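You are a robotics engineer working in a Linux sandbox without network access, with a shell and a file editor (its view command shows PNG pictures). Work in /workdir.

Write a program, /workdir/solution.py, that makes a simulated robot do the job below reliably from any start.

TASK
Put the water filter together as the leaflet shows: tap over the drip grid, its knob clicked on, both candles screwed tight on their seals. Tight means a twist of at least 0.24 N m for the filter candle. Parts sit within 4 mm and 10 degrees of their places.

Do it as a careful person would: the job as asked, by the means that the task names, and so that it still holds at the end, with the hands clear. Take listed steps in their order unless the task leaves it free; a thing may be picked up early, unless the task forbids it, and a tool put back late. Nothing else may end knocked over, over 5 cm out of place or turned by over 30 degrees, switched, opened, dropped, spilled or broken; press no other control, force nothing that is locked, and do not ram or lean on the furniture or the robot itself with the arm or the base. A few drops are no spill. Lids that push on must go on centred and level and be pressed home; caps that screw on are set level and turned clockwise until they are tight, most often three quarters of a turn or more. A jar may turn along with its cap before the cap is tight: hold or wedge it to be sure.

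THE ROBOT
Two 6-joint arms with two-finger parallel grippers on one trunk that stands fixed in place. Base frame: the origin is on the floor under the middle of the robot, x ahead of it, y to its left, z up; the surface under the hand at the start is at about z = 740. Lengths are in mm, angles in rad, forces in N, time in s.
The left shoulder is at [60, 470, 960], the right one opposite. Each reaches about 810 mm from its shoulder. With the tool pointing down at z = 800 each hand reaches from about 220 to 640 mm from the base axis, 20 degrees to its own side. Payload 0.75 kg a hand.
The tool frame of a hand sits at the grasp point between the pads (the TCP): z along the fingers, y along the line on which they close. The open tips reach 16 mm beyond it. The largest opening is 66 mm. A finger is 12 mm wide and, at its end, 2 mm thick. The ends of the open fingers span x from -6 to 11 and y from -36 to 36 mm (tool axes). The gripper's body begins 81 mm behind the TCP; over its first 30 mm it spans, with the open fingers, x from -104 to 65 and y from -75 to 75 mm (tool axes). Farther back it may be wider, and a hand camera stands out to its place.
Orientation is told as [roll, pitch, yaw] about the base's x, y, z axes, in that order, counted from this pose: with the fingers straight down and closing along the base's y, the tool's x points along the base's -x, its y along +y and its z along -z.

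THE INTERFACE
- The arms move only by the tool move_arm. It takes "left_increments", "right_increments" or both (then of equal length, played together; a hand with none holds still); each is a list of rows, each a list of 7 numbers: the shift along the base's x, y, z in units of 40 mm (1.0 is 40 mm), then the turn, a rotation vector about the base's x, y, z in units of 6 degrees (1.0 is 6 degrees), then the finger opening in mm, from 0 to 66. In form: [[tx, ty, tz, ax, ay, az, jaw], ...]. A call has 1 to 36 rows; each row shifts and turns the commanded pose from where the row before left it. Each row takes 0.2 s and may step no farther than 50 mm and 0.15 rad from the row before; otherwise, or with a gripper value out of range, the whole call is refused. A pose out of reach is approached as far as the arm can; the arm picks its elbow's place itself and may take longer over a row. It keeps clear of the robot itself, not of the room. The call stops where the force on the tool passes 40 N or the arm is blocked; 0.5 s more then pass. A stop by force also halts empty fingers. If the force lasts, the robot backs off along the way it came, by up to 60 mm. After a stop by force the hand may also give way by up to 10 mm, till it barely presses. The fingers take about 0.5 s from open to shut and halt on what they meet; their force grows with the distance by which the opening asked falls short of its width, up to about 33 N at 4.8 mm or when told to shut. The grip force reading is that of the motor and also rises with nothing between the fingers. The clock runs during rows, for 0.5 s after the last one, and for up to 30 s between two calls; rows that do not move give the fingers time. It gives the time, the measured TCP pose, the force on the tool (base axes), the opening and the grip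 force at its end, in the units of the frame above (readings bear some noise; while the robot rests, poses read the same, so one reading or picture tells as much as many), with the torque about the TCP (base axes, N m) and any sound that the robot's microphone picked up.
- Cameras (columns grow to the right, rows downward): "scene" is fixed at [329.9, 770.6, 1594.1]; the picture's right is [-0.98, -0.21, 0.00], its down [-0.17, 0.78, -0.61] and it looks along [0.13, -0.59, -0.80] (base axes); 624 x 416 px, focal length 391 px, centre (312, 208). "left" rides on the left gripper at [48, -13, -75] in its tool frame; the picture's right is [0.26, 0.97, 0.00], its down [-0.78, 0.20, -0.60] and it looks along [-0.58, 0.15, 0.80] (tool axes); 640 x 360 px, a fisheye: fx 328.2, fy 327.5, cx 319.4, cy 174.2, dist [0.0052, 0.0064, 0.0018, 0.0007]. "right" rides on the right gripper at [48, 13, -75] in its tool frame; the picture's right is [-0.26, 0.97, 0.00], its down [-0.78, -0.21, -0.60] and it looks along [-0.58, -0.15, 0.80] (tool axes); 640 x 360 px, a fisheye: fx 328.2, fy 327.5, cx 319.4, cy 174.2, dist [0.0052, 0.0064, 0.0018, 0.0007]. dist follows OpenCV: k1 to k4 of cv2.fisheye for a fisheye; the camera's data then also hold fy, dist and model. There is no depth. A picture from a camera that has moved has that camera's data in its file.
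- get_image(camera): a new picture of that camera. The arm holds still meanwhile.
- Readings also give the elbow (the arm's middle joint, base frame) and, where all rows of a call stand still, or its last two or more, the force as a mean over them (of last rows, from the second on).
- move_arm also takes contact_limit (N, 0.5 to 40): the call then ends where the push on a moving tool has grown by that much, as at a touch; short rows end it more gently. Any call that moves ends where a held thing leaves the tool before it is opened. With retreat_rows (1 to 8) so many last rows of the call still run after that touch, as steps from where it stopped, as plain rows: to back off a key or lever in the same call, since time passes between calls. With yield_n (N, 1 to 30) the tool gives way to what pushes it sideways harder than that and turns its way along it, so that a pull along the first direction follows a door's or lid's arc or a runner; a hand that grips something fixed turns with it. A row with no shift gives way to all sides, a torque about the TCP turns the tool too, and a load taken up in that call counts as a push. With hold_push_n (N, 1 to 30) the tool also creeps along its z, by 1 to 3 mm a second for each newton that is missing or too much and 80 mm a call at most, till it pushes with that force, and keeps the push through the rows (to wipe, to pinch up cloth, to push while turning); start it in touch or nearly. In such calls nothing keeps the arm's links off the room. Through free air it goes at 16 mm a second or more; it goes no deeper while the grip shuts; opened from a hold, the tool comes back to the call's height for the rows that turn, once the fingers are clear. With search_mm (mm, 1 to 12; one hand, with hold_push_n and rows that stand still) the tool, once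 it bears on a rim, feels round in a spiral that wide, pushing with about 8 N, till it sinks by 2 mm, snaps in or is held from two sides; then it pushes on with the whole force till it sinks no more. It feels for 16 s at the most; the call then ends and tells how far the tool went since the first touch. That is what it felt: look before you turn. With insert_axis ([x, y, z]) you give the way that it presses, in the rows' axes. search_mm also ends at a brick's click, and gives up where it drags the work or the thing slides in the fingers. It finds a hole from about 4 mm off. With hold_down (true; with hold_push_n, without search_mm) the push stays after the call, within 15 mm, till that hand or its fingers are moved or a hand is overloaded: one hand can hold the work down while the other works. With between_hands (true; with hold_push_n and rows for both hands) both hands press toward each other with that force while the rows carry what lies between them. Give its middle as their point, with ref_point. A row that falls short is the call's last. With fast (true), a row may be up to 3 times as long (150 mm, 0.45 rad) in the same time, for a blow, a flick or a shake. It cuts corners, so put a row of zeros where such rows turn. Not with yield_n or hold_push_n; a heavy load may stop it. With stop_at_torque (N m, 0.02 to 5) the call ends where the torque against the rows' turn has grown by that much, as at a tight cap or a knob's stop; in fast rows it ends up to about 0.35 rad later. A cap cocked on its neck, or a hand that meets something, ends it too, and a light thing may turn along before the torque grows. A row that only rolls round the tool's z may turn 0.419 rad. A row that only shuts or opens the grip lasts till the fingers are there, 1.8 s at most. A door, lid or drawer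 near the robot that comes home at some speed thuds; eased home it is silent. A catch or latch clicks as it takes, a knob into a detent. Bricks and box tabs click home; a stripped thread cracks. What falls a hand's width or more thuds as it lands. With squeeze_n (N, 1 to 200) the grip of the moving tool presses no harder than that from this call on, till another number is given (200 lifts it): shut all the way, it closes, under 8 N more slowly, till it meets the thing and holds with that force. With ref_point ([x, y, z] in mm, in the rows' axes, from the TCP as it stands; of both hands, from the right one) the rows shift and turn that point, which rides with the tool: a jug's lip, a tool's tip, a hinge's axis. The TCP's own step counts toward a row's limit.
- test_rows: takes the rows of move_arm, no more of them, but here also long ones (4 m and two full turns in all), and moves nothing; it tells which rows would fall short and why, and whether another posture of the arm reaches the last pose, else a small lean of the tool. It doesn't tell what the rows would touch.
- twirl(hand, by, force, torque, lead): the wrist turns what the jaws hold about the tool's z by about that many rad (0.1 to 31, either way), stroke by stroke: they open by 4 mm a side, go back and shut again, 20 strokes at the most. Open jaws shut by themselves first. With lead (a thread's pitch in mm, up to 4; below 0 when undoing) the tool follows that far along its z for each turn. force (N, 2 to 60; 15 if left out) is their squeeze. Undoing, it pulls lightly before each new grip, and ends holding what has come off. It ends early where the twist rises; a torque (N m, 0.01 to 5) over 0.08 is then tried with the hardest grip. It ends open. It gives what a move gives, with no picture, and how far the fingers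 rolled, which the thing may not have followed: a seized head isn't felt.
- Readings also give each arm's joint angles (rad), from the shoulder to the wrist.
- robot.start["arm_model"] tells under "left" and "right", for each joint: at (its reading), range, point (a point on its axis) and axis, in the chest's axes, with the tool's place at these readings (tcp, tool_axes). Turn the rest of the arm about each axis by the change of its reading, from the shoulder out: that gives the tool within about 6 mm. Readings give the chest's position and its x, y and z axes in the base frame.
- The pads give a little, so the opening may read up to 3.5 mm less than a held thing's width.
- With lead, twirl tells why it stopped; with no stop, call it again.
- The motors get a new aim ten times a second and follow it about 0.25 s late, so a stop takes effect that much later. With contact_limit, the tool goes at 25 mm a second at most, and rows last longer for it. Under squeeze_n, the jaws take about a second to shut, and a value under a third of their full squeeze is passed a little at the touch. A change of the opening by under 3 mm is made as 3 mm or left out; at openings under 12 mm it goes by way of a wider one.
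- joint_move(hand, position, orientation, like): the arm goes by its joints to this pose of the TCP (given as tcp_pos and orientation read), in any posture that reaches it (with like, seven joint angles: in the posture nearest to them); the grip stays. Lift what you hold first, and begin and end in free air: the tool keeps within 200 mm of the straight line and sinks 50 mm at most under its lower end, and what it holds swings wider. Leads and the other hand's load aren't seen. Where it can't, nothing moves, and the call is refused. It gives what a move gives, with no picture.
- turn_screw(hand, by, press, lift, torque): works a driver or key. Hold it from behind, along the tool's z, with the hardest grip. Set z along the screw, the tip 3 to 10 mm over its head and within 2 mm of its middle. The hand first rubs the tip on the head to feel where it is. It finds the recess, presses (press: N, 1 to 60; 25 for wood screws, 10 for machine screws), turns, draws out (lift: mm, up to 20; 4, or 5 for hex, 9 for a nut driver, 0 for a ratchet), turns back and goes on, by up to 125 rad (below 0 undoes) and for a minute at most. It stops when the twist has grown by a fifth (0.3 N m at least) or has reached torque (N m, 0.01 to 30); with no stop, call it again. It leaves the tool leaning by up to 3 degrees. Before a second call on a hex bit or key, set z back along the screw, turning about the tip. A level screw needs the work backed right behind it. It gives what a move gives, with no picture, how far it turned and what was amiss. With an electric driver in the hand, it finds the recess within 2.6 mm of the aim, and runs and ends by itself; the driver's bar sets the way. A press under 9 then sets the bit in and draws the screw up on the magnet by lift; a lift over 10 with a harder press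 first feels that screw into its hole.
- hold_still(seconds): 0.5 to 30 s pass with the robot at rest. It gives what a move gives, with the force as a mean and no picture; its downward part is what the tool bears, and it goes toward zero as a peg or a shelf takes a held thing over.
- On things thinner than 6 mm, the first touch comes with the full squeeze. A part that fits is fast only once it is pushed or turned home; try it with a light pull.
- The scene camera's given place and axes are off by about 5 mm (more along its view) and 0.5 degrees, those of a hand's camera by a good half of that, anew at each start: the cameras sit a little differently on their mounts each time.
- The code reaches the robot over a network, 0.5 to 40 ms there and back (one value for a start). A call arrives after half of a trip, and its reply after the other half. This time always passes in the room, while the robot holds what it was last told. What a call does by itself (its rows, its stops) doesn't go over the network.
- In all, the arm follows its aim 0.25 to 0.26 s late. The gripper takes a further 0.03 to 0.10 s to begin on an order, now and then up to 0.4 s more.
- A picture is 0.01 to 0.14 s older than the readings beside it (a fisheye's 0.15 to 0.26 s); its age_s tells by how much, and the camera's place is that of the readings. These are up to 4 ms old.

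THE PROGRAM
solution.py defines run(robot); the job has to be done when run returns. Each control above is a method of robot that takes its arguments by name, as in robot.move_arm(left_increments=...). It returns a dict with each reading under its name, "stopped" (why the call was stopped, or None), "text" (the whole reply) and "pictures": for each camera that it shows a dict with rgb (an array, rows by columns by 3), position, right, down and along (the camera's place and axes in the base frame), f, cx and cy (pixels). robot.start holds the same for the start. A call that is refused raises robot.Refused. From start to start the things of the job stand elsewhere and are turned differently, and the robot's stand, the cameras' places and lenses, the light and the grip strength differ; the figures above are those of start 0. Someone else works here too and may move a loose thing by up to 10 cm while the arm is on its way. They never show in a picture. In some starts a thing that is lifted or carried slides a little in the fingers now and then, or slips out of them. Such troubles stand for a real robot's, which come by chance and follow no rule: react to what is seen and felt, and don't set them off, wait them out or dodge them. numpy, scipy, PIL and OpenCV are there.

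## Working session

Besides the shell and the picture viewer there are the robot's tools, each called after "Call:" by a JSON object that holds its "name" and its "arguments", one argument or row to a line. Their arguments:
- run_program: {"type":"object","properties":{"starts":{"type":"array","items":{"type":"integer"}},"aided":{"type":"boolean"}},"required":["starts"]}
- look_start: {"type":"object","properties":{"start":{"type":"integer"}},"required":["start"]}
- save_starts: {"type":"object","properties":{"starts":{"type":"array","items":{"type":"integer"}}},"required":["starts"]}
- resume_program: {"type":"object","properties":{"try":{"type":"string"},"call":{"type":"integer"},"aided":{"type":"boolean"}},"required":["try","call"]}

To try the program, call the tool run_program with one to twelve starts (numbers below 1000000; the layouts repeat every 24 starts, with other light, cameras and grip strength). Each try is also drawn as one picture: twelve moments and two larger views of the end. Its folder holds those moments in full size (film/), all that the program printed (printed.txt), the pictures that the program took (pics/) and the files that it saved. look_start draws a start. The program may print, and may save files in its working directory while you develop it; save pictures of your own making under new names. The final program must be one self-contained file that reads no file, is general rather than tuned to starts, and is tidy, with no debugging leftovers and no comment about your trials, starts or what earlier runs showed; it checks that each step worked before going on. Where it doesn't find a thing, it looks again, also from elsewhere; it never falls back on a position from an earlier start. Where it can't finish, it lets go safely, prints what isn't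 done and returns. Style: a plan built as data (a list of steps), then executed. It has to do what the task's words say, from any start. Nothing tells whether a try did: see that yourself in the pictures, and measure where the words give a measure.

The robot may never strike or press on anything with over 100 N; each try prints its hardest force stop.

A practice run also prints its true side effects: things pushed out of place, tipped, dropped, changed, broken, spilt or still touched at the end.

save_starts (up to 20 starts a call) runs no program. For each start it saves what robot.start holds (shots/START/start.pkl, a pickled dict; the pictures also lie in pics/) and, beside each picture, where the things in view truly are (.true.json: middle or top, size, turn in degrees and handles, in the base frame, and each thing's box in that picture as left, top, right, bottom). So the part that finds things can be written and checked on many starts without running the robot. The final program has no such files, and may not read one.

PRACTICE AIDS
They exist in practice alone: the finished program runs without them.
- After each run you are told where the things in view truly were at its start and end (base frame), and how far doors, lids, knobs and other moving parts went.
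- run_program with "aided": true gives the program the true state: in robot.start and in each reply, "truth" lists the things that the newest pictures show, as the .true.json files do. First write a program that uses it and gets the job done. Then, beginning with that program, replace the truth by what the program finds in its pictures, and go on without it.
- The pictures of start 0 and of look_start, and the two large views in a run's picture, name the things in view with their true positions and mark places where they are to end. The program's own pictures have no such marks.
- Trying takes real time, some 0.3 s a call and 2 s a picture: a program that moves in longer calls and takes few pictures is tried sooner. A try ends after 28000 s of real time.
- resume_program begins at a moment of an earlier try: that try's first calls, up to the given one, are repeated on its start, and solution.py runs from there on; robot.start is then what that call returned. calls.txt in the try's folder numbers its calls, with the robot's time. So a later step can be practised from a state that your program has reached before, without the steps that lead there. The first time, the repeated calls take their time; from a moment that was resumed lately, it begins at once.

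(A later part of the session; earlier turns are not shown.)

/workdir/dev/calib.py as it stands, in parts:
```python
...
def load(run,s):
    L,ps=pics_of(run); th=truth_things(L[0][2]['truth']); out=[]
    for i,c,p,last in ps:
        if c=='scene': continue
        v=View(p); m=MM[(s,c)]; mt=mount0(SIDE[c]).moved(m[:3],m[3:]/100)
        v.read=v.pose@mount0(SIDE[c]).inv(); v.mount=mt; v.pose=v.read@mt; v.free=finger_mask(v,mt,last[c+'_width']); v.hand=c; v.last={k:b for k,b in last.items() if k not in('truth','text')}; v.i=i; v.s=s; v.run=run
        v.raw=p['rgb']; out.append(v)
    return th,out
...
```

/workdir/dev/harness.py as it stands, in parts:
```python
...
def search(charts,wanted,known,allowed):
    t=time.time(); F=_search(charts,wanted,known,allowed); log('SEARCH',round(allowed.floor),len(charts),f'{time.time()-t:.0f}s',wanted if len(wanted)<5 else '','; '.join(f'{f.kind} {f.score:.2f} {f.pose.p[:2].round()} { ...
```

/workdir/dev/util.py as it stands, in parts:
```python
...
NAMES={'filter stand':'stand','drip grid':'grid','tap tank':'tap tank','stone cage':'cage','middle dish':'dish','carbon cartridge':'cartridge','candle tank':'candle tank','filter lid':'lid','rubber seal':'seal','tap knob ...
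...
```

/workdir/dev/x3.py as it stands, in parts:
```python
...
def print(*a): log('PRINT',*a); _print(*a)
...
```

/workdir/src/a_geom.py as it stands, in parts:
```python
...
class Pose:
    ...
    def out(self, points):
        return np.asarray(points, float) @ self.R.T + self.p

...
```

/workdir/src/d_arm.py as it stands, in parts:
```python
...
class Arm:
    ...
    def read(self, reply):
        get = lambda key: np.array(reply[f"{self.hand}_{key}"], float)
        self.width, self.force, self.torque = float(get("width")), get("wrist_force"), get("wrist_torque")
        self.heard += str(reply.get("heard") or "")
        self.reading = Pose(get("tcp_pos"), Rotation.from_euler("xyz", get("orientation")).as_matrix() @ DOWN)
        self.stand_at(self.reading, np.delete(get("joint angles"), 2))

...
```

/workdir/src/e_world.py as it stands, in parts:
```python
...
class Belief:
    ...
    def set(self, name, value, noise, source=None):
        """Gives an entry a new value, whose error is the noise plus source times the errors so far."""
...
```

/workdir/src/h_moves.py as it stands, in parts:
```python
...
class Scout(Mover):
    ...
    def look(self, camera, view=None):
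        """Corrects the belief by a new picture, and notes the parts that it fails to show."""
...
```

```bash
cd /workdir && cat > dev/mv.py <<'EOF'
# moves of loose things between pictures that the robot did not make
import pickle,glob,sys,re,numpy as np
exec(open('/workdir/dev/util.py').read())
for run in sys.argv[1:]:
  for d in sorted(glob.glob(f'/workdir/runs/{run}*')):
    ctx={}; cur=''; prev=''
    for l in open(d+'/dev.txt'):
        m=re.search(r'#\d+ (PICK|SET_DOWN|DRAG|INSERT|STEP|LOWER|TIGHTEN|STUDY|SEEK|TAKE_RIM|STEADY)(.{0,22})',l)
        if m: cur=m[1]+m[2]
        m=re.search(r'look(\d+)',l)
        if m: ctx[int(m[1])]=cur
    last={}; touched=set(); out=[]
    for n in sorted(ctx):
        D=pickle.load(open(f'{d}/snap/{n}.pkl','rb')); T={}
        for t in D['truth'] or []:
            if t['name'] in NAMES: T.setdefault(NAMES[t['name']],[]).append(np.array(t['centre']))
        held={p.rstrip(' 12') for p,h in D['holder'].items() if h}
        for k,cs in T.items():
            for c in cs:
                old=last.get(k,[])
                if old and len(old)>=len(cs) and min(np.linalg.norm(c-o) for o in old)>20 and k not in held|touched and not('DRAG' in ctx[n] and k in('stand','grid')) and n>10: out.append(f'{k} {min(np.linalg.norm(c-o) for o in old):.0f}mm @look{n} [{ctx[n]}]')
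            if len(cs)>=len(last.get(k,[])): last[k]=cs; touched.discard(k)
        touched|=held
    print(d[-12:],'; '.join(out))
EOF
python3 dev/mv.py 024 025 030
```

```text
/024_start10 
/024_start11 
/024_start12 
/024_start13 
/024_start14 cage 65mm @look25 [PICK cage Grasp(hand='righ]
/024_start15 
/024_start16 
/024_start18 candle 72mm @look25 [PICK cage Grasp(hand='righ]
025_start113 seal 81mm @look28 [PICK seal 2 Grasp(hand='ri]
025_start116 
025_start117 
025_start118 
025_start119 candle 73mm @look115 [PICK candle 2 Grasp(hand=']
025_start120 
025_start121 
025_start122 candle 90mm @look22 [PICK candle 2 Grasp(hand=']
025_start123 
025_start124 
025_start127 
025_start128 lid 58mm @look25 [PICK candle 2 Grasp(hand=']
030_start200 seal 73mm @look30 [PICK seal 2 Grasp(hand='ri]
030_start201 
030_start202 
030_start203 candle 79mm @look24 [PICK candle 2 Grasp(hand=']
030_start204 
030_start205 tap tank 57mm @look30 [PICK seal 1 Grasp(hand='le]
030_start206 lid 76mm @look20 [SET_DOWN candle tank [541 -25 ]; candle 62320mm @look81 [PICK lid Grasp(hand='right]
030_start207 cage 95mm @look12 [PICK grid Grasp(hand='left]
030_start208 
030_start209 candle 59mm @look91 [PICK candle 1 Grasp(hand=']
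030_start210 
030_start211 
```

```bash
cd /workdir && wc -l src/*.py dev/*.py && cat dev/mk.sh && cat src/j_job.py
```

```text
    87 src/a_geom.py
    80 src/b_shapes.py
   269 src/c_vision.py
   165 src/d_arm.py
   296 src/e_world.py
   167 src/f_find.py
   235 src/g_plan.py
   179 src/g_room.py
   228 src/h_moves.py
   201 src/i_skills.py
   295 src/j_job.py
    33 dev/arm.py
    63 dev/ba.py
    25 dev/base.py
    41 dev/calib.py
     8 dev/cl.py
    22 dev/col.py
     3 dev/common.py
    26 dev/ctl.py
    31 dev/ctl2.py
    37 dev/ctl3.py
    17 dev/dbt.py
    17 dev/e1.py
    29 dev/e2.py
    20 dev/e3.py
    26 dev/e4.py
    17 dev/e5.py
    11 dev/errm.py
    33 dev/errm2.py
    11 dev/errm3.py
    19 dev/errm4.py
    39 dev/errm5.py
    54 dev/fake.py
    47 dev/fing.py
    11 dev/fitall.py
    83 dev/harness.py
    32 dev/kin.py
    17 dev/lm.py
    12 dev/lm2.py
     9 dev/look.py
    11 dev/mem.py
    24 dev/mv.py
    17 dev/ov.py
     2 dev/r.py
    11 dev/rect.py
    16 dev/st.py
    23 dev/t.py
    25 dev/t2.py
    12 dev/t3.py
    19 dev/t4.py
    13 dev/t5.py
     7 dev/t6.py
     9 dev/t7.py
    10 dev/t8.py
    11 dev/tab.py
    18 dev/top.py
    26 dev/util.py
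    44 dev/x1.py
    40 dev/x2.py
    31 dev/x3.py
    15 dev/y2.py
    12 dev/y3.py
    22 dev/y4.py
    13 dev/yaw.py
    19 dev/yw.py
    10 dev/zoom.py
  3455 total
#!/bin/bash
cd /workdir; cat src/[a-z]_*.py > solution.py; [ -n "$1" ] && cat dev/harness.py "$@" >> solution.py; python3 -m py_compile solution.py && wc -l solution.py


# ---------------------------------------------------------------- the job

PITCH, STROKE = 3.0, 5.6
SCREWING_GRIP, SCREWING_PRESS = 68.0, 10.0
RISING, TIGHT = 0.2, 0.43
MOST_ASKEW = 0.15


class Job(Handler):
    """The steps of the plan. Each can be begun again after a trouble."""

    # ---- preparing the table

    def shift_first(self, parts):
        """Shifts one of these parts to a better place; tells whether there was one."""
        part, move = self.room.next_move(parts)
        if part:
            self.use(move.grasp.hand)
            self.carry(part, move)
        return bool(part)

    def make_room(self):
        for _ in range(24):
            if not self.shift_first(self.room.misplaced()):
                break
        if any(self.room.in_lane(part) for part in self.room.loose()):
            raise Trouble("the way of the stand is not clear")

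    def draw_stand(self):
        for _ in range(6):
            self.make_room()
            if np.linalg.norm(self.room.work_spot().p - self.world.pose("stand").p) < 12:
                self.study("stand", other_than(BUILDER))
                self.room.drawn = True
                return
            grasp, spot = self.room.next_pull()
            self.use(grasp.hand)
            self.drag(grasp, spot)
        raise Trouble("the stand does not come to the work spot")

    # ---- fitting a part

    def fetch(self, part):
        """Takes a part up in a way that serves for its seat; tells the way that it is to face there."""
        for _ in range(4):
            move = self.room.way_to_seat(part, self.world.pose(part))
            if move.cost < HANDY + 2 or not self.shift_first([part]) and move.grasp:
                self.use(move.grasp.hand)
                self.pick(part, move.grasp)
                return move.target.R
        raise Trouble(f"the {part} cannot be brought within reach")

    def insert(self, part):
        """Fetches a part and lowers it into its seat; tells the hand that still holds it."""
        facing = self.fetch(part)
        hand, seat = self.world.holder[part], SEATS[part]
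        for _ in range(3):
            self.offer(part, facing)
            self.lower(part, facing)
            if self.misfit(part)[1] < seat.drop + 5:
                return hand
            self.back_off(hand, 15)
        raise Trouble(f"the {part} does not go in")

    def leave(self, part):
        """Lets a part go in its seat, and draws the hand back."""
        world, hand, seat = self.world, self.world.holder[part], SEATS[part]
        self.let_go(hand)
        pose = world.pose(part)
        place = Pose([*pose.p[:2], self.seat_of(part)[2] + seat.rest], about_z(pose.yaw))
        world.put(part, place, spread(1.5, 2.5, 0.02, 0.04), on=seat.on)
        if kind_of(part) == "seal":
            self.tuck(part, hand)
        self.back_off(hand, 80 if kind_of(part) in ("seal", "cage") else 45)
        return hand

    def askew(self, part):
        """By how much a part is turned from the nearest way that it may face."""
        turned = self.world.pose(part).yaw - self.world.pose("stand").yaw
        return min((wrap(turned - yaw) for yaw in SEATS[part].yaws or [turned]), key=abs)

    def fault(self, part):
        """How badly a part sits; below 1 it is well in its seat."""
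        cocked, (beside, above) = self.world.pose(part).tilt * RADIUS[kind_of(part)], self.misfit(part)
        return max(beside / 4.5, (above - SEATS[part].rest) / 3.5, cocked / 1.6, abs(self.askew(part)) / 0.2)

    def accept(self, part):
        """Notes a part as fitted, level in its seat."""
        world, seat, pose = self.world, SEATS[part], self.world.pose(part)
        yaw = pose.yaw
        if seat.yaws:
            yaw += np.pi * (abs(wrap(yaw - world.pose("stand").yaw - seat.yaws[0])) > np.pi / 2)
        place = Pose([*pose.p[:2], self.seat_of(part)[2] + seat.rest], about_z(yaw))
        world.put(part, place, spread(0.6, 0 if seat.rest else 0.3, 0.001, 0.01), on=seat.on)
        self.room.fitted.append(part)

    def fit(self, part):
        for bearable in (1.0, 1.2, 1.5, 2.0):
            if self.fault(part) > 1:
                self.insert(part)
                self.study(part, self.leave(part))
            if self.fault(part) < bearable:
                return self.accept(part)
        raise Trouble(f"the {part} does not sit well")

    def see_tap(self):
        """Measures anew which way the filter faces."""
        self.world.loosen_together(self.room.stack_on("stand"), spread(0.7, 0, 0, 0.05))
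        self.study("tap tank", BUILDER)

    def square_up(self, part, bearable):
        """Turns a fitted vessel true if it is askew by more than is bearable."""
        if abs(self.askew(part)) > bearable:
            self.see_tap()
        for _ in range(3):
            if abs(self.askew(part)) > bearable:
                self.use(BUILDER)
                self.twist(part, BUILDER, -self.askew(part))
                self.see_tap()
        if abs(self.askew(part)) > MOST_ASKEW:
            raise Trouble(f"the {part} does not face the right way")

    def click_on(self, part):
        """Sets the knob on its stem and presses it until it clicks, while the other hand holds the tank down."""
        hand, tank = self.insert(part), SEATS[part].on
        arm, helper = self.arms[hand], other_than(hand)
        self.take_rim(tank, helper, self.world.pose(tank).yaw + np.pi)
        self.push_down(helper, 9)
        arm.heard = ""
        for force in (17, 23, 30):
            if not arm.heard:
                self.push_down(hand, force)
        if not arm.heard:
            raise Trouble(f"the {part} does not click")
        self.unsettle()
        self.leave(part)
        self.accept(part)
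        self.let_go(helper)
        self.back_off(helper)
        self.unsettle()
        self.look(hand)
        self.look(helper)

    # ---- screwing a candle down

    def wound_back(self, part, height=0.0):
        """The upright pose of the builder's tool round a candle, turned as far back as a stroke needs."""
        tool = Pose(self.world.pose(part).p, tool_axes(0.0)).up(SCREWING_GRIP + height)
        return tool @ Pose(R=about_z(SIDES[BUILDER] * joints_for(BUILDER, tool)[5] - STROKE / 2))

    def stroke(self, part):
        """Turns a gripped candle, in ever smaller steps as it nears its seal; tells whether it came tight."""
        arm, turned, twists = self.arms[BUILDER], 0.0, [0.0]
        while turned < STROKE - 0.01:
            to_go = self.misfit(part)[1] * 2 * np.pi / PITCH
            step = max(0.08, 0.4 * (to_go - 1.2)) if to_go < 12 else STROKE
            step = min(STROKE - turned, 0.04 if twists[-1] > RISING else step)
            stopped = arm.roll(step)
            turned += step
            self.world.value[part] = self.world.value[part].up(-step * PITCH / (2 * np.pi))
            if stopped or not self.grips(BUILDER, part):
                raise Trouble(f"the {part} cannot be turned")
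            twists.append(arm.torque[2])
            if twists[-1] > TIGHT or min(twists[-3:]) > TIGHT - 0.1:
                return True
        return False

    def see_dragged(self, part):
        """Looks how far the vessels have been dragged round by a candle."""
        world = self.world
        self.unsettle()
        world.loosen_together([part] + [p for p in self.room.stack_on("stand") if p != part], spread(0, 0, 0, 0.05))
        world.loosen_together(self.room.stack_on(SEATS[part].on), spread(0, 0, 0, 0.04))
        world.fit(world.take(BUILDER))

    def tighten(self, part):
        world, hand, arm = self.world, BUILDER, self.arms[BUILDER]
        self.use(hand)
        arm.jaw = 60.0
        self.travel(hand, self.wound_back(part, 30))
        world.fit(world.take(hand))
        self.settle(hand, self.wound_back(part, 24), 1.2, tries=2)
        self.slide(hand, self.wound_back(part), step=6)
        for _ in range(6):
            self.settle(hand, self.wound_back(part), 1.3, tries=2)
            arm.grip(0, squeeze_n=200)
            self.push_down(hand, SCREWING_PRESS)
            tight = self.stroke(part)
            arm.relax(56)
            if tight:
                break
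            arm.roll(-STROKE)
            self.see_dragged(part)
        self.back_off(hand, 50)
        world.loosen(part, spread(0, 1.5, 0, 0))
        self.see_dragged(part)
        if not tight or self.misfit(part)[1] > 3.5:
            raise Trouble(f"the {part} does not come tight on its seal")

    # ---- troubles

    def empty_hands(self):
        """Sets down what the hands hold, or notes that it is lost, and draws them back."""
        for arm in self.arms.values():
            arm.relax(arm.jaw)
        for hand in SIDES:
            part = self.world.held_by(hand)
            if part and not self.grips(hand, part):
                self.world.put_down(part, self.world.pose(part), 10)
                self.doubted.add(part)
            if not self.world.held_by(hand) and not self.rests(hand):
                self.let_go(hand)
                self.back_off(hand, 70)
        for hand in SIDES:
            if part := self.world.held_by(hand):
                self.use(hand)
                self.bear(hand, PINCHES[kind_of(part)].weight)
                self.set_down(part, self.room.spare_place(part))

    def take_stock(self):
        """Looks over the table, and seeks the loose parts that are not where they were."""
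        self.look("scene")
        movable = self.room.loose() + ["stand"] * ("tap tank" not in self.room.fitted)
        lost = [part for part in movable if part in self.doubted or part not in self.world.parts]
        if "stand" in lost:
            self.world.forget(self.room.fitted)
        self.seek(lost)
        if "stand" in lost:
            self.reckon_grid()

    def withdraw(self):
        for hand in SIDES:
            self.rest(hand)

    def carry_out(self, step):
        """Does a step, and begins it again after a trouble; tells the trouble that made it give up, if any."""
        trouble = None
        for _ in range(TRIES):
            try:
                if trouble:
                    self.empty_hands()
                    self.withdraw()
                if self.room.table:
                    self.take_stock()
                if trouble and self.room.drawn:
                    self.study(self.room.vessels()[-1], BUILDER)
                return step.action(self, *step.arguments)
            except (Trouble, self.robot.Refused) as error:
                trouble = error
                print(f"Trouble in '{step.text}': {error}")
        return trouble

    def stand_down(self):
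        for action in (self.empty_hands, self.withdraw):
            try:
                action()
            except (Trouble, self.robot.Refused) as error:
                print(f"Trouble in standing down: {error}")


Step = namedtuple("Step", "text action arguments", defaults=((),))
TRIES = 5
PLAN = [
    Step("find the parts", Job.survey),
    Step("lay the drip grid in the tray", Job.fit, ["grid"]),
    Step("draw the stand within reach of both hands", Job.draw_stand),
    Step("set the tap tank on the stand, its tap over the grid", Job.fit, ["tap tank"]),
    Step("turn the tap true over the grid", Job.square_up, ["tap tank", 0.045]),
    Step("click the knob on the tap", Job.click_on, ["knob"]),
    Step("set the stone cage in the tap tank", Job.fit, ["cage"]),
    Step("set the middle dish on the tap tank", Job.fit, ["dish"]),
    Step("hang the cartridge in the dish", Job.fit, ["cartridge"]),
    Step("set the candle tank on the dish", Job.fit, ["candle tank"]),
    Step("put a seal on the first stud", Job.fit, ["seal 1"]),
    Step("put a seal on the second stud", Job.fit, ["seal 2"]),
    Step("set a candle on the first stud", Job.fit, ["candle 1"]),
    Step("screw the first candle tight", Job.tighten, ["candle 1"]),
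    Step("set a candle on the second stud", Job.fit, ["candle 2"]),
    Step("screw the second candle tight", Job.tighten, ["candle 2"]),
    Step("turn the candle tank true", Job.square_up, ["candle tank", 0.075]),
    Step("put the lid on", Job.fit, ["lid"]),
    Step("take the hands away", Job.withdraw),
]


def run(robot):
    job = Job(robot)
    for k, step in enumerate(PLAN):
        if job.carry_out(step):
            job.stand_down()
            print("Not done: " + "; ".join(later.text for later in PLAN[k:]) + ".")
            return
    print("The water filter is put together.")
```

```bash
cd /workdir && cat src/i_skills.py
```

```text
# ---------------------------------------------------------------- handling the parts

STAND_DRAG = 1.5
TUCKING_GAP = 23.0


def press(force):
    return np.r_[-force * UP, 0, 0, 0]


def pinched(kind, in_tool):
    """A part's pose in the tool once the pads have centred and squared it."""
    pinch = PINCHES[kind]
    point = in_tool.out([0, 0, pinch.height])
    point[1] -= np.sign(point[1]) * pinch.radius
    axis = in_tool.R[:, 2]
    square = turn(np.cross(axis, unit(axis * [1, 0, 1])))
    return Pose(square @ (in_tool.p - point) + point * [1, 0, 1], square @ in_tool.R)


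class Handler(Scout):
    """Takes parts up and sets them down."""

    def unsettle(self):
        """Allows for the play in the stack after it was touched."""
        for base in self.room.vessels():
            self.world.loosen_together(self.room.stack_on(base), spread(0.7, 0, 0, 0.01))

    def confirm(self, hand, part):
        """Looks whether a part is still where it was."""
        if part in self.room.fitted:
            return self.look(hand)
        view = self.world.take(hand)
        for doubt in (3, 7):
            self.world.loosen_together(self.room.stack_on(part), spread(doubt, 0, 0, 0.03))
            seen = self.look(hand, view).get(part, UNSEEN)
            if seen.samples < 10 or seen.match > 0.3:
                return
        self.doubted.add(part)
        raise Trouble(f"the {part} is not where it was")

    def take_hold(self, part, grasp):
        world, hand, kind = self.world, grasp.hand, kind_of(part)
        arm, pinch = self.arms[hand], PINCHES[kind]
        over = HEIGHT[kind] - pinch.height + pinch.inset
        tool = lambda height: tool_on(kind, world.pose(part), grasp).up(height)
        arm.jaw = gap_for(kind)
        self.travel(hand, drawn_in(hand, tool(over + 25)))
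        self.confirm(hand, part)
        self.slide(hand, tool(over + 5))
        self.settle(hand, tool(over + 5), 1.5, tries=2)
        self.slide(hand, tool(0), step=7)
        self.settle(hand, tool(0), 1.3, tries=3)
        arm.grip(0, squeeze_n=pinch.squeeze)
        if not self.grips(hand, part):
            raise Trouble(f"the {hand} hand has missed the {part}")

    def grips(self, hand, part):
        width = self.arms[hand].width
        return width > 1.2 and abs(width - PINCHES[kind_of(part)].width) < 4.5

    def pick(self, part, grasp):
        world, hand, kind = self.world, grasp.hand, kind_of(part)
        self.take_hold(part, grasp)
        if world.pose(part).p[2] < TABLE + 3:
            self.room.came_from[part] = world.pose(part).p
        world.hold(part, hand, pinched(kind, world.pose(hand).inv() @ world.pose(part)))
        self.bear(hand, PINCHES[kind].weight)
        self.slide(hand, drawn_in(hand, world.pose(hand).up(22)), step=8, learn=0.3)
        self.see_held(hand, 1.0)

    def see_held(self, hand, doubt):
        """Measures how a part lies in the fingers."""
        part, view = self.world.held_by(hand), self.world.take(hand)
        swing = 0.04 if PINCHES[kind_of(part)].radius else 0.012
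        for scale in (doubt, 4.0) if self.grips(hand, part) else ():
            self.world.loosen(part, np.diag(np.square(scale * np.array([1.5, 0.3, 1.5, swing / 2, swing, swing]))))
            if self.look(hand, view).get(part, UNSEEN).match > 0.28:
                return
        raise Trouble(f"the {part} does not sit well in the {hand} hand")

    def tool_for(self, part, pose):
        return pose @ self.world.value[part].inv()

    def let_go(self, hand):
        world, arm, part = self.world, self.arms[hand], self.world.held_by(hand)
        arm.load = np.zeros(6)
        arm.relax(loose_for(kind_of(part)) if part else min(66.0, arm.width + 10))
        if part:
            world.put(part, world.pose(part), spread(1.5, 2.5, 0.02, 0.04), on=hand)

    def back_off(self, hand, height=45.0):
        self.slide(hand, drawn_in(hand, self.world.pose(hand).up(height)), step=10, learn=0.3)

    def set_down(self, part, target):
        world, hand = self.world, self.world.holder[part]
        self.travel(hand, drawn_in(hand, self.tool_for(part, target).up(18)))
        self.slide(hand, self.tool_for(part, target), step=5, learn=0, wrench=press(1.5))
        standing = world.pose(part)
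        self.let_go(hand)
        world.put_down(part, standing, 3)
        self.back_off(hand)
        self.confirm(hand, part)

    def carry(self, part, move):
        self.pick(part, move.grasp)
        self.set_down(part, move.target)

    def offer(self, part, facing):
        """Brings a held part to just above its seat."""
        world, hand, entry = self.world, self.world.holder[part], SEATS[part].entry
        above = lambda height: self.tool_for(part, Pose(self.seat_of(part), facing).up(entry + height))
        self.travel(hand, drawn_in(hand, above(20)))
        self.see_held(hand, 1.0)
        if SEATS[part].on == "stand" and "stand" in self.doubted:
            if self.look("scene").get("stand", UNSEEN).match < 0.3:
                raise Trouble("the stand is not where it was")
            self.doubted.discard("stand")
        self.slide(hand, above(6), step=7)
        self.see_held(hand, 0.2)
        self.settle(hand, above(4), 0.7, world.value[part].p)

    def lower(self, part, facing):
        """Lets a held part down into its seat; a close fit goes down in small circles, so that it finds its way in."""
        world, hand, seat = self.world, self.world.holder[part], SEATS[part]
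        goal = self.tool_for(part, Pose(self.seat_of(part), facing).up(seat.drop))
        if seat.stir:
            helix = [goal.moved(seat.stir * min(3, k + 1, 25 - k) / 3 * level(k * np.pi / 4))
                     .up(np.interp(k, [0, 19], [seat.entry - seat.drop + 1, -2])) for k in range(26)]
            self.follow(hand, [world.readings_for(hand, tool) for tool in helix], wrench=press(seat.push))
        else:
            self.slide(hand, goal, step=4, learn=0, wrench=press(seat.push))
        self.unsettle()

    def tuck(self, part, hand):
        """Pushes a ring down its stud with the fingertips, for it may hang there."""
        tool = self.world.pose(hand)
        tips = lambda height: Pose(self.seat_of(part) + (HEIGHT[kind_of(part)] + height) * UP - tool.R @ [3.5, 0, 16], tool.R)
        self.slide(hand, tips(SEATS[part].entry + 4), step=8)
        self.arms[hand].grip(TUCKING_GAP)
        self.settle(hand, tips(SEATS[part].entry + 2), 1.2, tries=2)
        self.slide(hand, tips(0), step=4, learn=0, wrench=press(2))

    def push_down(self, hand, force):
        self.slide(hand, self.world.pose(hand), learn=0, wrench=press(force))

    def misfit(self, part):
        """How far a part is beside and above its seat."""
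        d = self.world.pose(part).p - self.seat_of(part)
        return np.hypot(d[0], d[1]), d[2]

    def drag(self, grasp, spot):
        """Pulls the stand over the table by its lip, with the grid in its tray."""
        world, hand = self.world, grasp.hand
        self.take_hold("stand", grasp)
        start, stand = world.pose(hand), world.pose("stand")
        way = np.r_[spot[:2] - stand.p[:2], 0]
        self.arms[hand].load = np.r_[STAND_DRAG * unit(way), 0, 0, 0]
        try:
            self.slide(hand, start.moved(way), step=14, learn=0)
        finally:
            self.let_go(hand)
            world.put_down("stand", world.pose(hand) @ start.inv() @ stand, 6)
            self.reckon_grid()
        self.back_off(hand)
        self.look(hand)

    def reckon_grid(self):
        if "grid" in self.room.fitted:
            self.world.put("grid", Pose(self.seat_of("grid")), spread(1, 0.3, 0.002, 0.01), on="stand")

    def take_rim(self, part, hand, side):
        """Pinches a fitted part's rim, as near the bearing side as there is room."""
        pose, space = self.world.pose(part), self.space
        options = [(cost + 4 * lean ** 2 + 2 * wrap(grasp.bearing - side) ** 2, grasp, tool)
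                   for lean in LEANS if lean <= PINCHES[part].lean
                   for cost, grasp, tool in stances(hand, part, pose, lean, 0, 35)]
        for _, grasp, tool in sorted(options, key=lambda o: o[0])[:60]:
            if (space.gap_to_other_arm(hand, [joints_for(hand, tool.up(h)) for h in (0, 40)]) > 0
                    and space.cramp(hand, part, tool, gap_for(part), None) < 3):
                return self.take_hold(part, grasp)
        raise Trouble(f"the {part} cannot be held by its rim")

    def twist(self, part, hand, angle):
        """Turns a fitted vessel in its seat, by its rim, and bears some of its weight meanwhile."""
        world, stack = self.world, self.room.stack_on(part)
        self.take_rim(part, hand, bearing(shoulder_of(hand) - world.pose(part).p))
        axis, tool = Pose(world.pose(part).p), world.pose(hand)
        turned = lambda a: axis @ Pose(R=about_z(a)) @ axis.inv()
        goal, weight = turned(angle) @ tool, sum(PINCHES[kind_of(p)].weight for p in stack)
        self.slide(hand, goal, step=3, learn=0, wrench=weight * np.r_[0.3 * unit(goal.p - tool.p) + 0.3 * UP, 0, 0, 0])
        done = bearing(axis.into(world.pose(hand).p)) - bearing(axis.into(tool.p))
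        for p in stack:
            world.value[p] = turned(wrap(done)) @ world.value[p]
        world.loosen_together(stack, spread(0, 0, 0, 0.03))
        self.let_go(hand)
        self.back_off(hand)
        self.unsettle()
        self.look(hand)
```

```bash
cd /workdir && cat src/h_moves.py
```

```text
# ---------------------------------------------------------------- moving the hands

STRETCHED_ELBOW = 1.05
RESTS = {"left": Pose([206, 697, 1010], tool_axes(1.0)), "right": Pose([330, -470, 1010], tool_axes(0.0))}


class Mover:
    """Moves the tools to true poses."""

    def __init__(self, robot):
        self.robot = robot
        self.arms = {hand: Arm(robot, hand) for hand in SIDES}
        for hand, arm in self.arms.items():
            arm.partner = self.arms[other_than(hand)]
        self.world = World(robot, self.arms)
        self.space = Space(self.world)

    def follow(self, hand, path, wrench=None, learn=0.0):
        """Runs through a path, and pushes with the wrench at its end, if need be up to the force limit.

        The friction of a stretched elbow alone can read as that limit; the arm then goes on.
        """
        arm = self.arms[hand]
        for _ in range(3):
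            stopped = arm.follow(path, wrench, learn)
            if not stopped or "force" in stopped and wrench is not None:
                return
            path = path[np.abs(np.array(path) - arm.q).max(1).argmin():]
            if "force" not in stopped or min(q[2] for q in path[:5]) > STRETCHED_ELBOW:
                break
            arm.reset(arm.q)
        raise Trouble(f"the {hand} hand was {stopped}")

    def travel(self, hand, goal):
        step = 28 if self.world.held_by(hand) else 42
        path = [q for leg in self.space.route(hand, goal) for q in paced(hand, leg, step)]
        if path:
            self.follow(hand, path, learn=0.7)

    def slide(self, hand, goal, step=15.0, learn=0.7, wrench=None):
        path = [self.world.readings_for(hand, tool) for tool in line(self.world.pose(hand), goal)]
        self.follow(hand, paced(hand, [self.arms[hand].q] + path[1:], step), wrench, learn)

    def settle(self, hand, goal, tolerance=0.7, point=(0, 0, 10), tries=4):
        """Corrects the tool's pose until a point of it (tool frame) is that near its place."""
        for _ in range(tries):
            tool = self.world.pose(hand)
            miss = goal.out(point) - tool.out(point)
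            if np.linalg.norm(miss * [1, 1, 0.5]) < tolerance and np.linalg.norm(tool.to(goal)[3:]) < 0.012:
                return
            self.slide(hand, goal)

    def rests(self, hand):
        return np.linalg.norm(self.world.pose(hand).p - RESTS[hand].p) < 40

    def rest(self, hand):
        away = not self.rests(hand)
        if away:
            self.travel(hand, RESTS[hand])
        if away or not self.arms[hand].aim_known:
            self.arms[hand].reset(self.world.readings_for(hand, RESTS[hand]))

    def use(self, hand):
        """Gets the other hand out of this one's way."""
        self.rest(other_than(hand))

    def bear(self, hand, weight):
        part = self.world.held_by(hand)
        lever = self.world.pose(part).p - self.world.pose(hand).p if part else np.zeros(3)
        self.arms[hand].load = weight * np.r_[UP, np.cross(lever, UP)]


# ---------------------------------------------------------------- keeping the parts in sight

PARTS = ["stand", *SEATS]
LANDMARKS = ["stand", "dish", "lid"]
SURE_MATCH = 0.45
OUTLOOKS = {"left": [(340, 250), (590, 400), (330, 560)], "right": [(340, -20), (570, -170), (330, -360)]}
TABLE_TOP = Ground(0.0, (SEARCH_X > 225) & (SEARCH_X < 800) & (SEARCH_Y > -600) & (SEARCH_Y < 900))


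def well_seen(part, seen):
    faces_some_way = any(any(solid.at) for solid in SHAPES[kind_of(part)])
    return seen.samples > 12 and seen.match > SURE_MATCH and (seen.aside > 14 or not faces_some_way)


class Scout(Mover):
    """Finds the parts, and finds them again when they are not where they were."""

    def __init__(self, robot):
        super().__init__(robot)
        self.room = Room(self.world, self.space)
        self.doubted = set()
        self.first_sight = self.chart("scene", View(robot.start["pictures"]["scene"], "scene"))

    def look(self, camera, view=None):
        """Corrects the belief by a new picture, and notes the parts that it fails to show."""
        seen = self.world.fit(view or self.world.take(camera))
        for part, sighting in seen.items():
            if sighting.samples > 20 and sighting.match < 0.2:
                self.doubted.add(part)
            elif sighting.samples > 10 and sighting.match > SURE_MATCH:
                self.doubted.discard(part)
        return seen

    def chart(self, camera, view=None):
        view = view or self.world.take(camera)
        self.look(camera, view)
        return Chart(view)

    def go_and_see(self, hand, point, distance=400.0, heading=None):
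        """Turns a hand's camera on a point; tells whether that could be done."""
        tool = self.space.outlook(hand, np.array([*point, TABLE][:3], float), distance, heading)
        if tool is not None:
            self.use(hand)
            self.arms[hand].jaw = 66.0
            self.travel(hand, tool)
        return tool is not None

    def seat_of(self, part):
        return self.world.pose(SEATS[part].on).out(SEATS[part].at)

    def inspect(self, part, hand, view=None):
        """Looks at a part, and if it is not seen in its seat, also higher up and cocked."""
        view = view or self.world.take(hand)
        seen = self.look(hand, view).get(part, UNSEEN)
        if seen.samples > 12 and seen.match < SURE_MATCH and part in self.room.loose():
            entry = SEATS[part].entry
            self.world.loosen(part, spread(3, entry / 3, min(0.15, 0.4 * entry / RADIUS[kind_of(part)]), 0.03))
            seen = self.look(hand, view).get(part, UNSEEN)
        return seen

    def study(self, part, hand):
        """Looks at a part of the filter from one place after another, until it is clear how it sits and faces."""
        kind, other = kind_of(part), other_than(hand)
        best = self.inspect(part, hand) if RADIUS[kind] < 50 else UNSEEN
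        for eye, distance, heading in ((hand, 260, None), (hand, 320, np.pi), (other, 300, np.pi), (other, 330, None)):
            pose = self.world.pose(part)
            middle = pose.out([EXTENT[kind] - RADIUS[kind], 0, 0.7 * HEIGHT[kind]])
            if not well_seen(part, best) and self.go_and_see(eye, middle, distance, heading and pose.yaw + heading):
                self.world.loosen_together(self.room.stack_on(part), spread(0, 0, 0, 0.04))
                best = max(best, self.inspect(part, eye), key=lambda seen: (well_seen(part, seen), seen.match))
        if best.match < (0.42 if part in self.room.loose() else 0.25):
            self.doubted.add(part)
            raise Trouble(f"the {part} is not to be seen in its place")

    def adopt(self, charts, parts, ground=TABLE_TOP):
        """Searches the pictures for these parts and notes those that are found; tells which are not."""
        world, missing = self.world, list(parts)
        known = [(kind_of(p), world.pose(p)) for p in world.parts if p not in parts]
        for find in search(charts, [kind_of(p) for p in parts], known, ground):
            part = next(p for p in missing if kind_of(p) == find.kind)
            missing.remove(part)
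            self.doubted.discard(part)
            if part not in world.parts or np.linalg.norm(world.pose(part).to(find.pose) * [1, 1, 0, 0, 0, 100]) > 8:
                world.put_down(part, find.pose, 4, ground.floor)
        world.forget(missing)
        return missing

    def survey(self):
        """Looks over the table with all three cameras, measures how they sit, and finds every part."""
        for hand, arm in self.arms.items():
            arm.reset(joints_for(hand, RESTS[hand]))
        overview, charts = self.chart("scene"), []
        self.adopt([self.first_sight, overview], LANDMARKS)
        self.world.loosen_together(self.world.parts, spread(12, 0, 0, 0.01))
        self.look("scene", overview.view)
        for hand, points in OUTLOOKS.items():
            measured = False
            for point in points:
                if self.go_and_see(hand, point):
                    view = self.world.take(hand)
                    measured = measured or self.world.measure_mount(hand, view)
                    charts.append(self.chart(hand, view))
        charts.append(self.chart("scene"))
        self.room.table = table_from([chart.table_votes() for chart in charts])
        self.seek(self.adopt(charts, PARTS), charts)

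    def found_in_seat(self, part, hand, view):
        """Tries whether a picture shows a lost part in or on its seat."""
        world, seat = self.world, SEATS[part]
        if seat.on in self.room.vessels():
            place = Pose(self.seat_of(part), about_z(world.value[part].yaw)).up(seat.rest)
            world.put(part, place, spread(2.5, 2.5, 0.02, 0.06), on=seat.on)
            seen = self.inspect(part, hand, view)
            if seen.samples > 20 and seen.match > SURE_MATCH:
                self.study(part, hand)
                self.doubted.discard(part)
                return True
            world.forget([part])
        return False

    def rummage(self, part):
        """Looks whether a lost part has fallen into its seat, the topmost vessel or the tray; tells whether it has."""
        vessel, charts = self.room.vessels()[-1], []
        floor = self.world.pose(vessel).out([0, 0, FLOORS[vessel]])
        tray = self.seat_of("grid") + HEIGHT["grid"] * UP
        grounds = [Ground(middle[2] - TABLE, np.hypot(SEARCH_X - middle[0], SEARCH_Y - middle[1]) < radius)
                   for middle, radius in ((floor, 94 - RADIUS[kind_of(part)]), (tray, 50 - RADIUS[kind_of(part)]))]
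        point = (floor + tray) / 2 if part in ("grid", "knob") else floor
        for hand, heading in ((BUILDER, None), (other_than(BUILDER), None), (BUILDER, 0.0)):
            if self.go_and_see(hand, point + 30 * UP, 290, heading):
                charts.append(self.chart(hand))
                if (self.found_in_seat(part, hand, charts[-1].view)
                        or any(ground.cells.any() and not self.adopt(charts, [part], ground) for ground in grounds)):
                    return True
        return False

    def seek(self, parts, charts=()):
        """Looks for lost parts: near where they were, then all over the table, and in the filter itself."""
        world, charts = self.world, list(charts)
        last = {p: world.pose(p).p[:2] for p in parts if p in world.parts}
        world.forget(parts)
        filter_discs = self.room.covered(["stand"] if "stand" in world.parts else [])
        over_filter = [p for p, point in last.items() if gaps_to(point, filter_discs) < 15]
        parts = [p for p in parts if not (p in over_filter and self.rummage(p))]
        nearer = lambda point: min(SIDES, key=lambda h: np.linalg.norm(shoulder_of(h)[:2] - point))
        stops = [(nearer(last[p]), last[p] - [40, 0], None) for p in parts if p in last]
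        stops += [(hand, point, heading) for heading in (None, 1.2, -1.2) for hand in SIDES for point in OUTLOOKS[hand]]
        for hand, point, heading in stops:
            if parts and self.go_and_see(hand, point, 360, heading):
                charts = charts[-5:] + [self.chart(hand), self.chart("scene")]
                parts = self.adopt(charts, parts)
        parts = [p for p in parts if not (filter_discs and p in world.value and self.rummage(p))]
        if parts:
            raise Trouble(f"the {' and the '.join(parts)} cannot be found")
```

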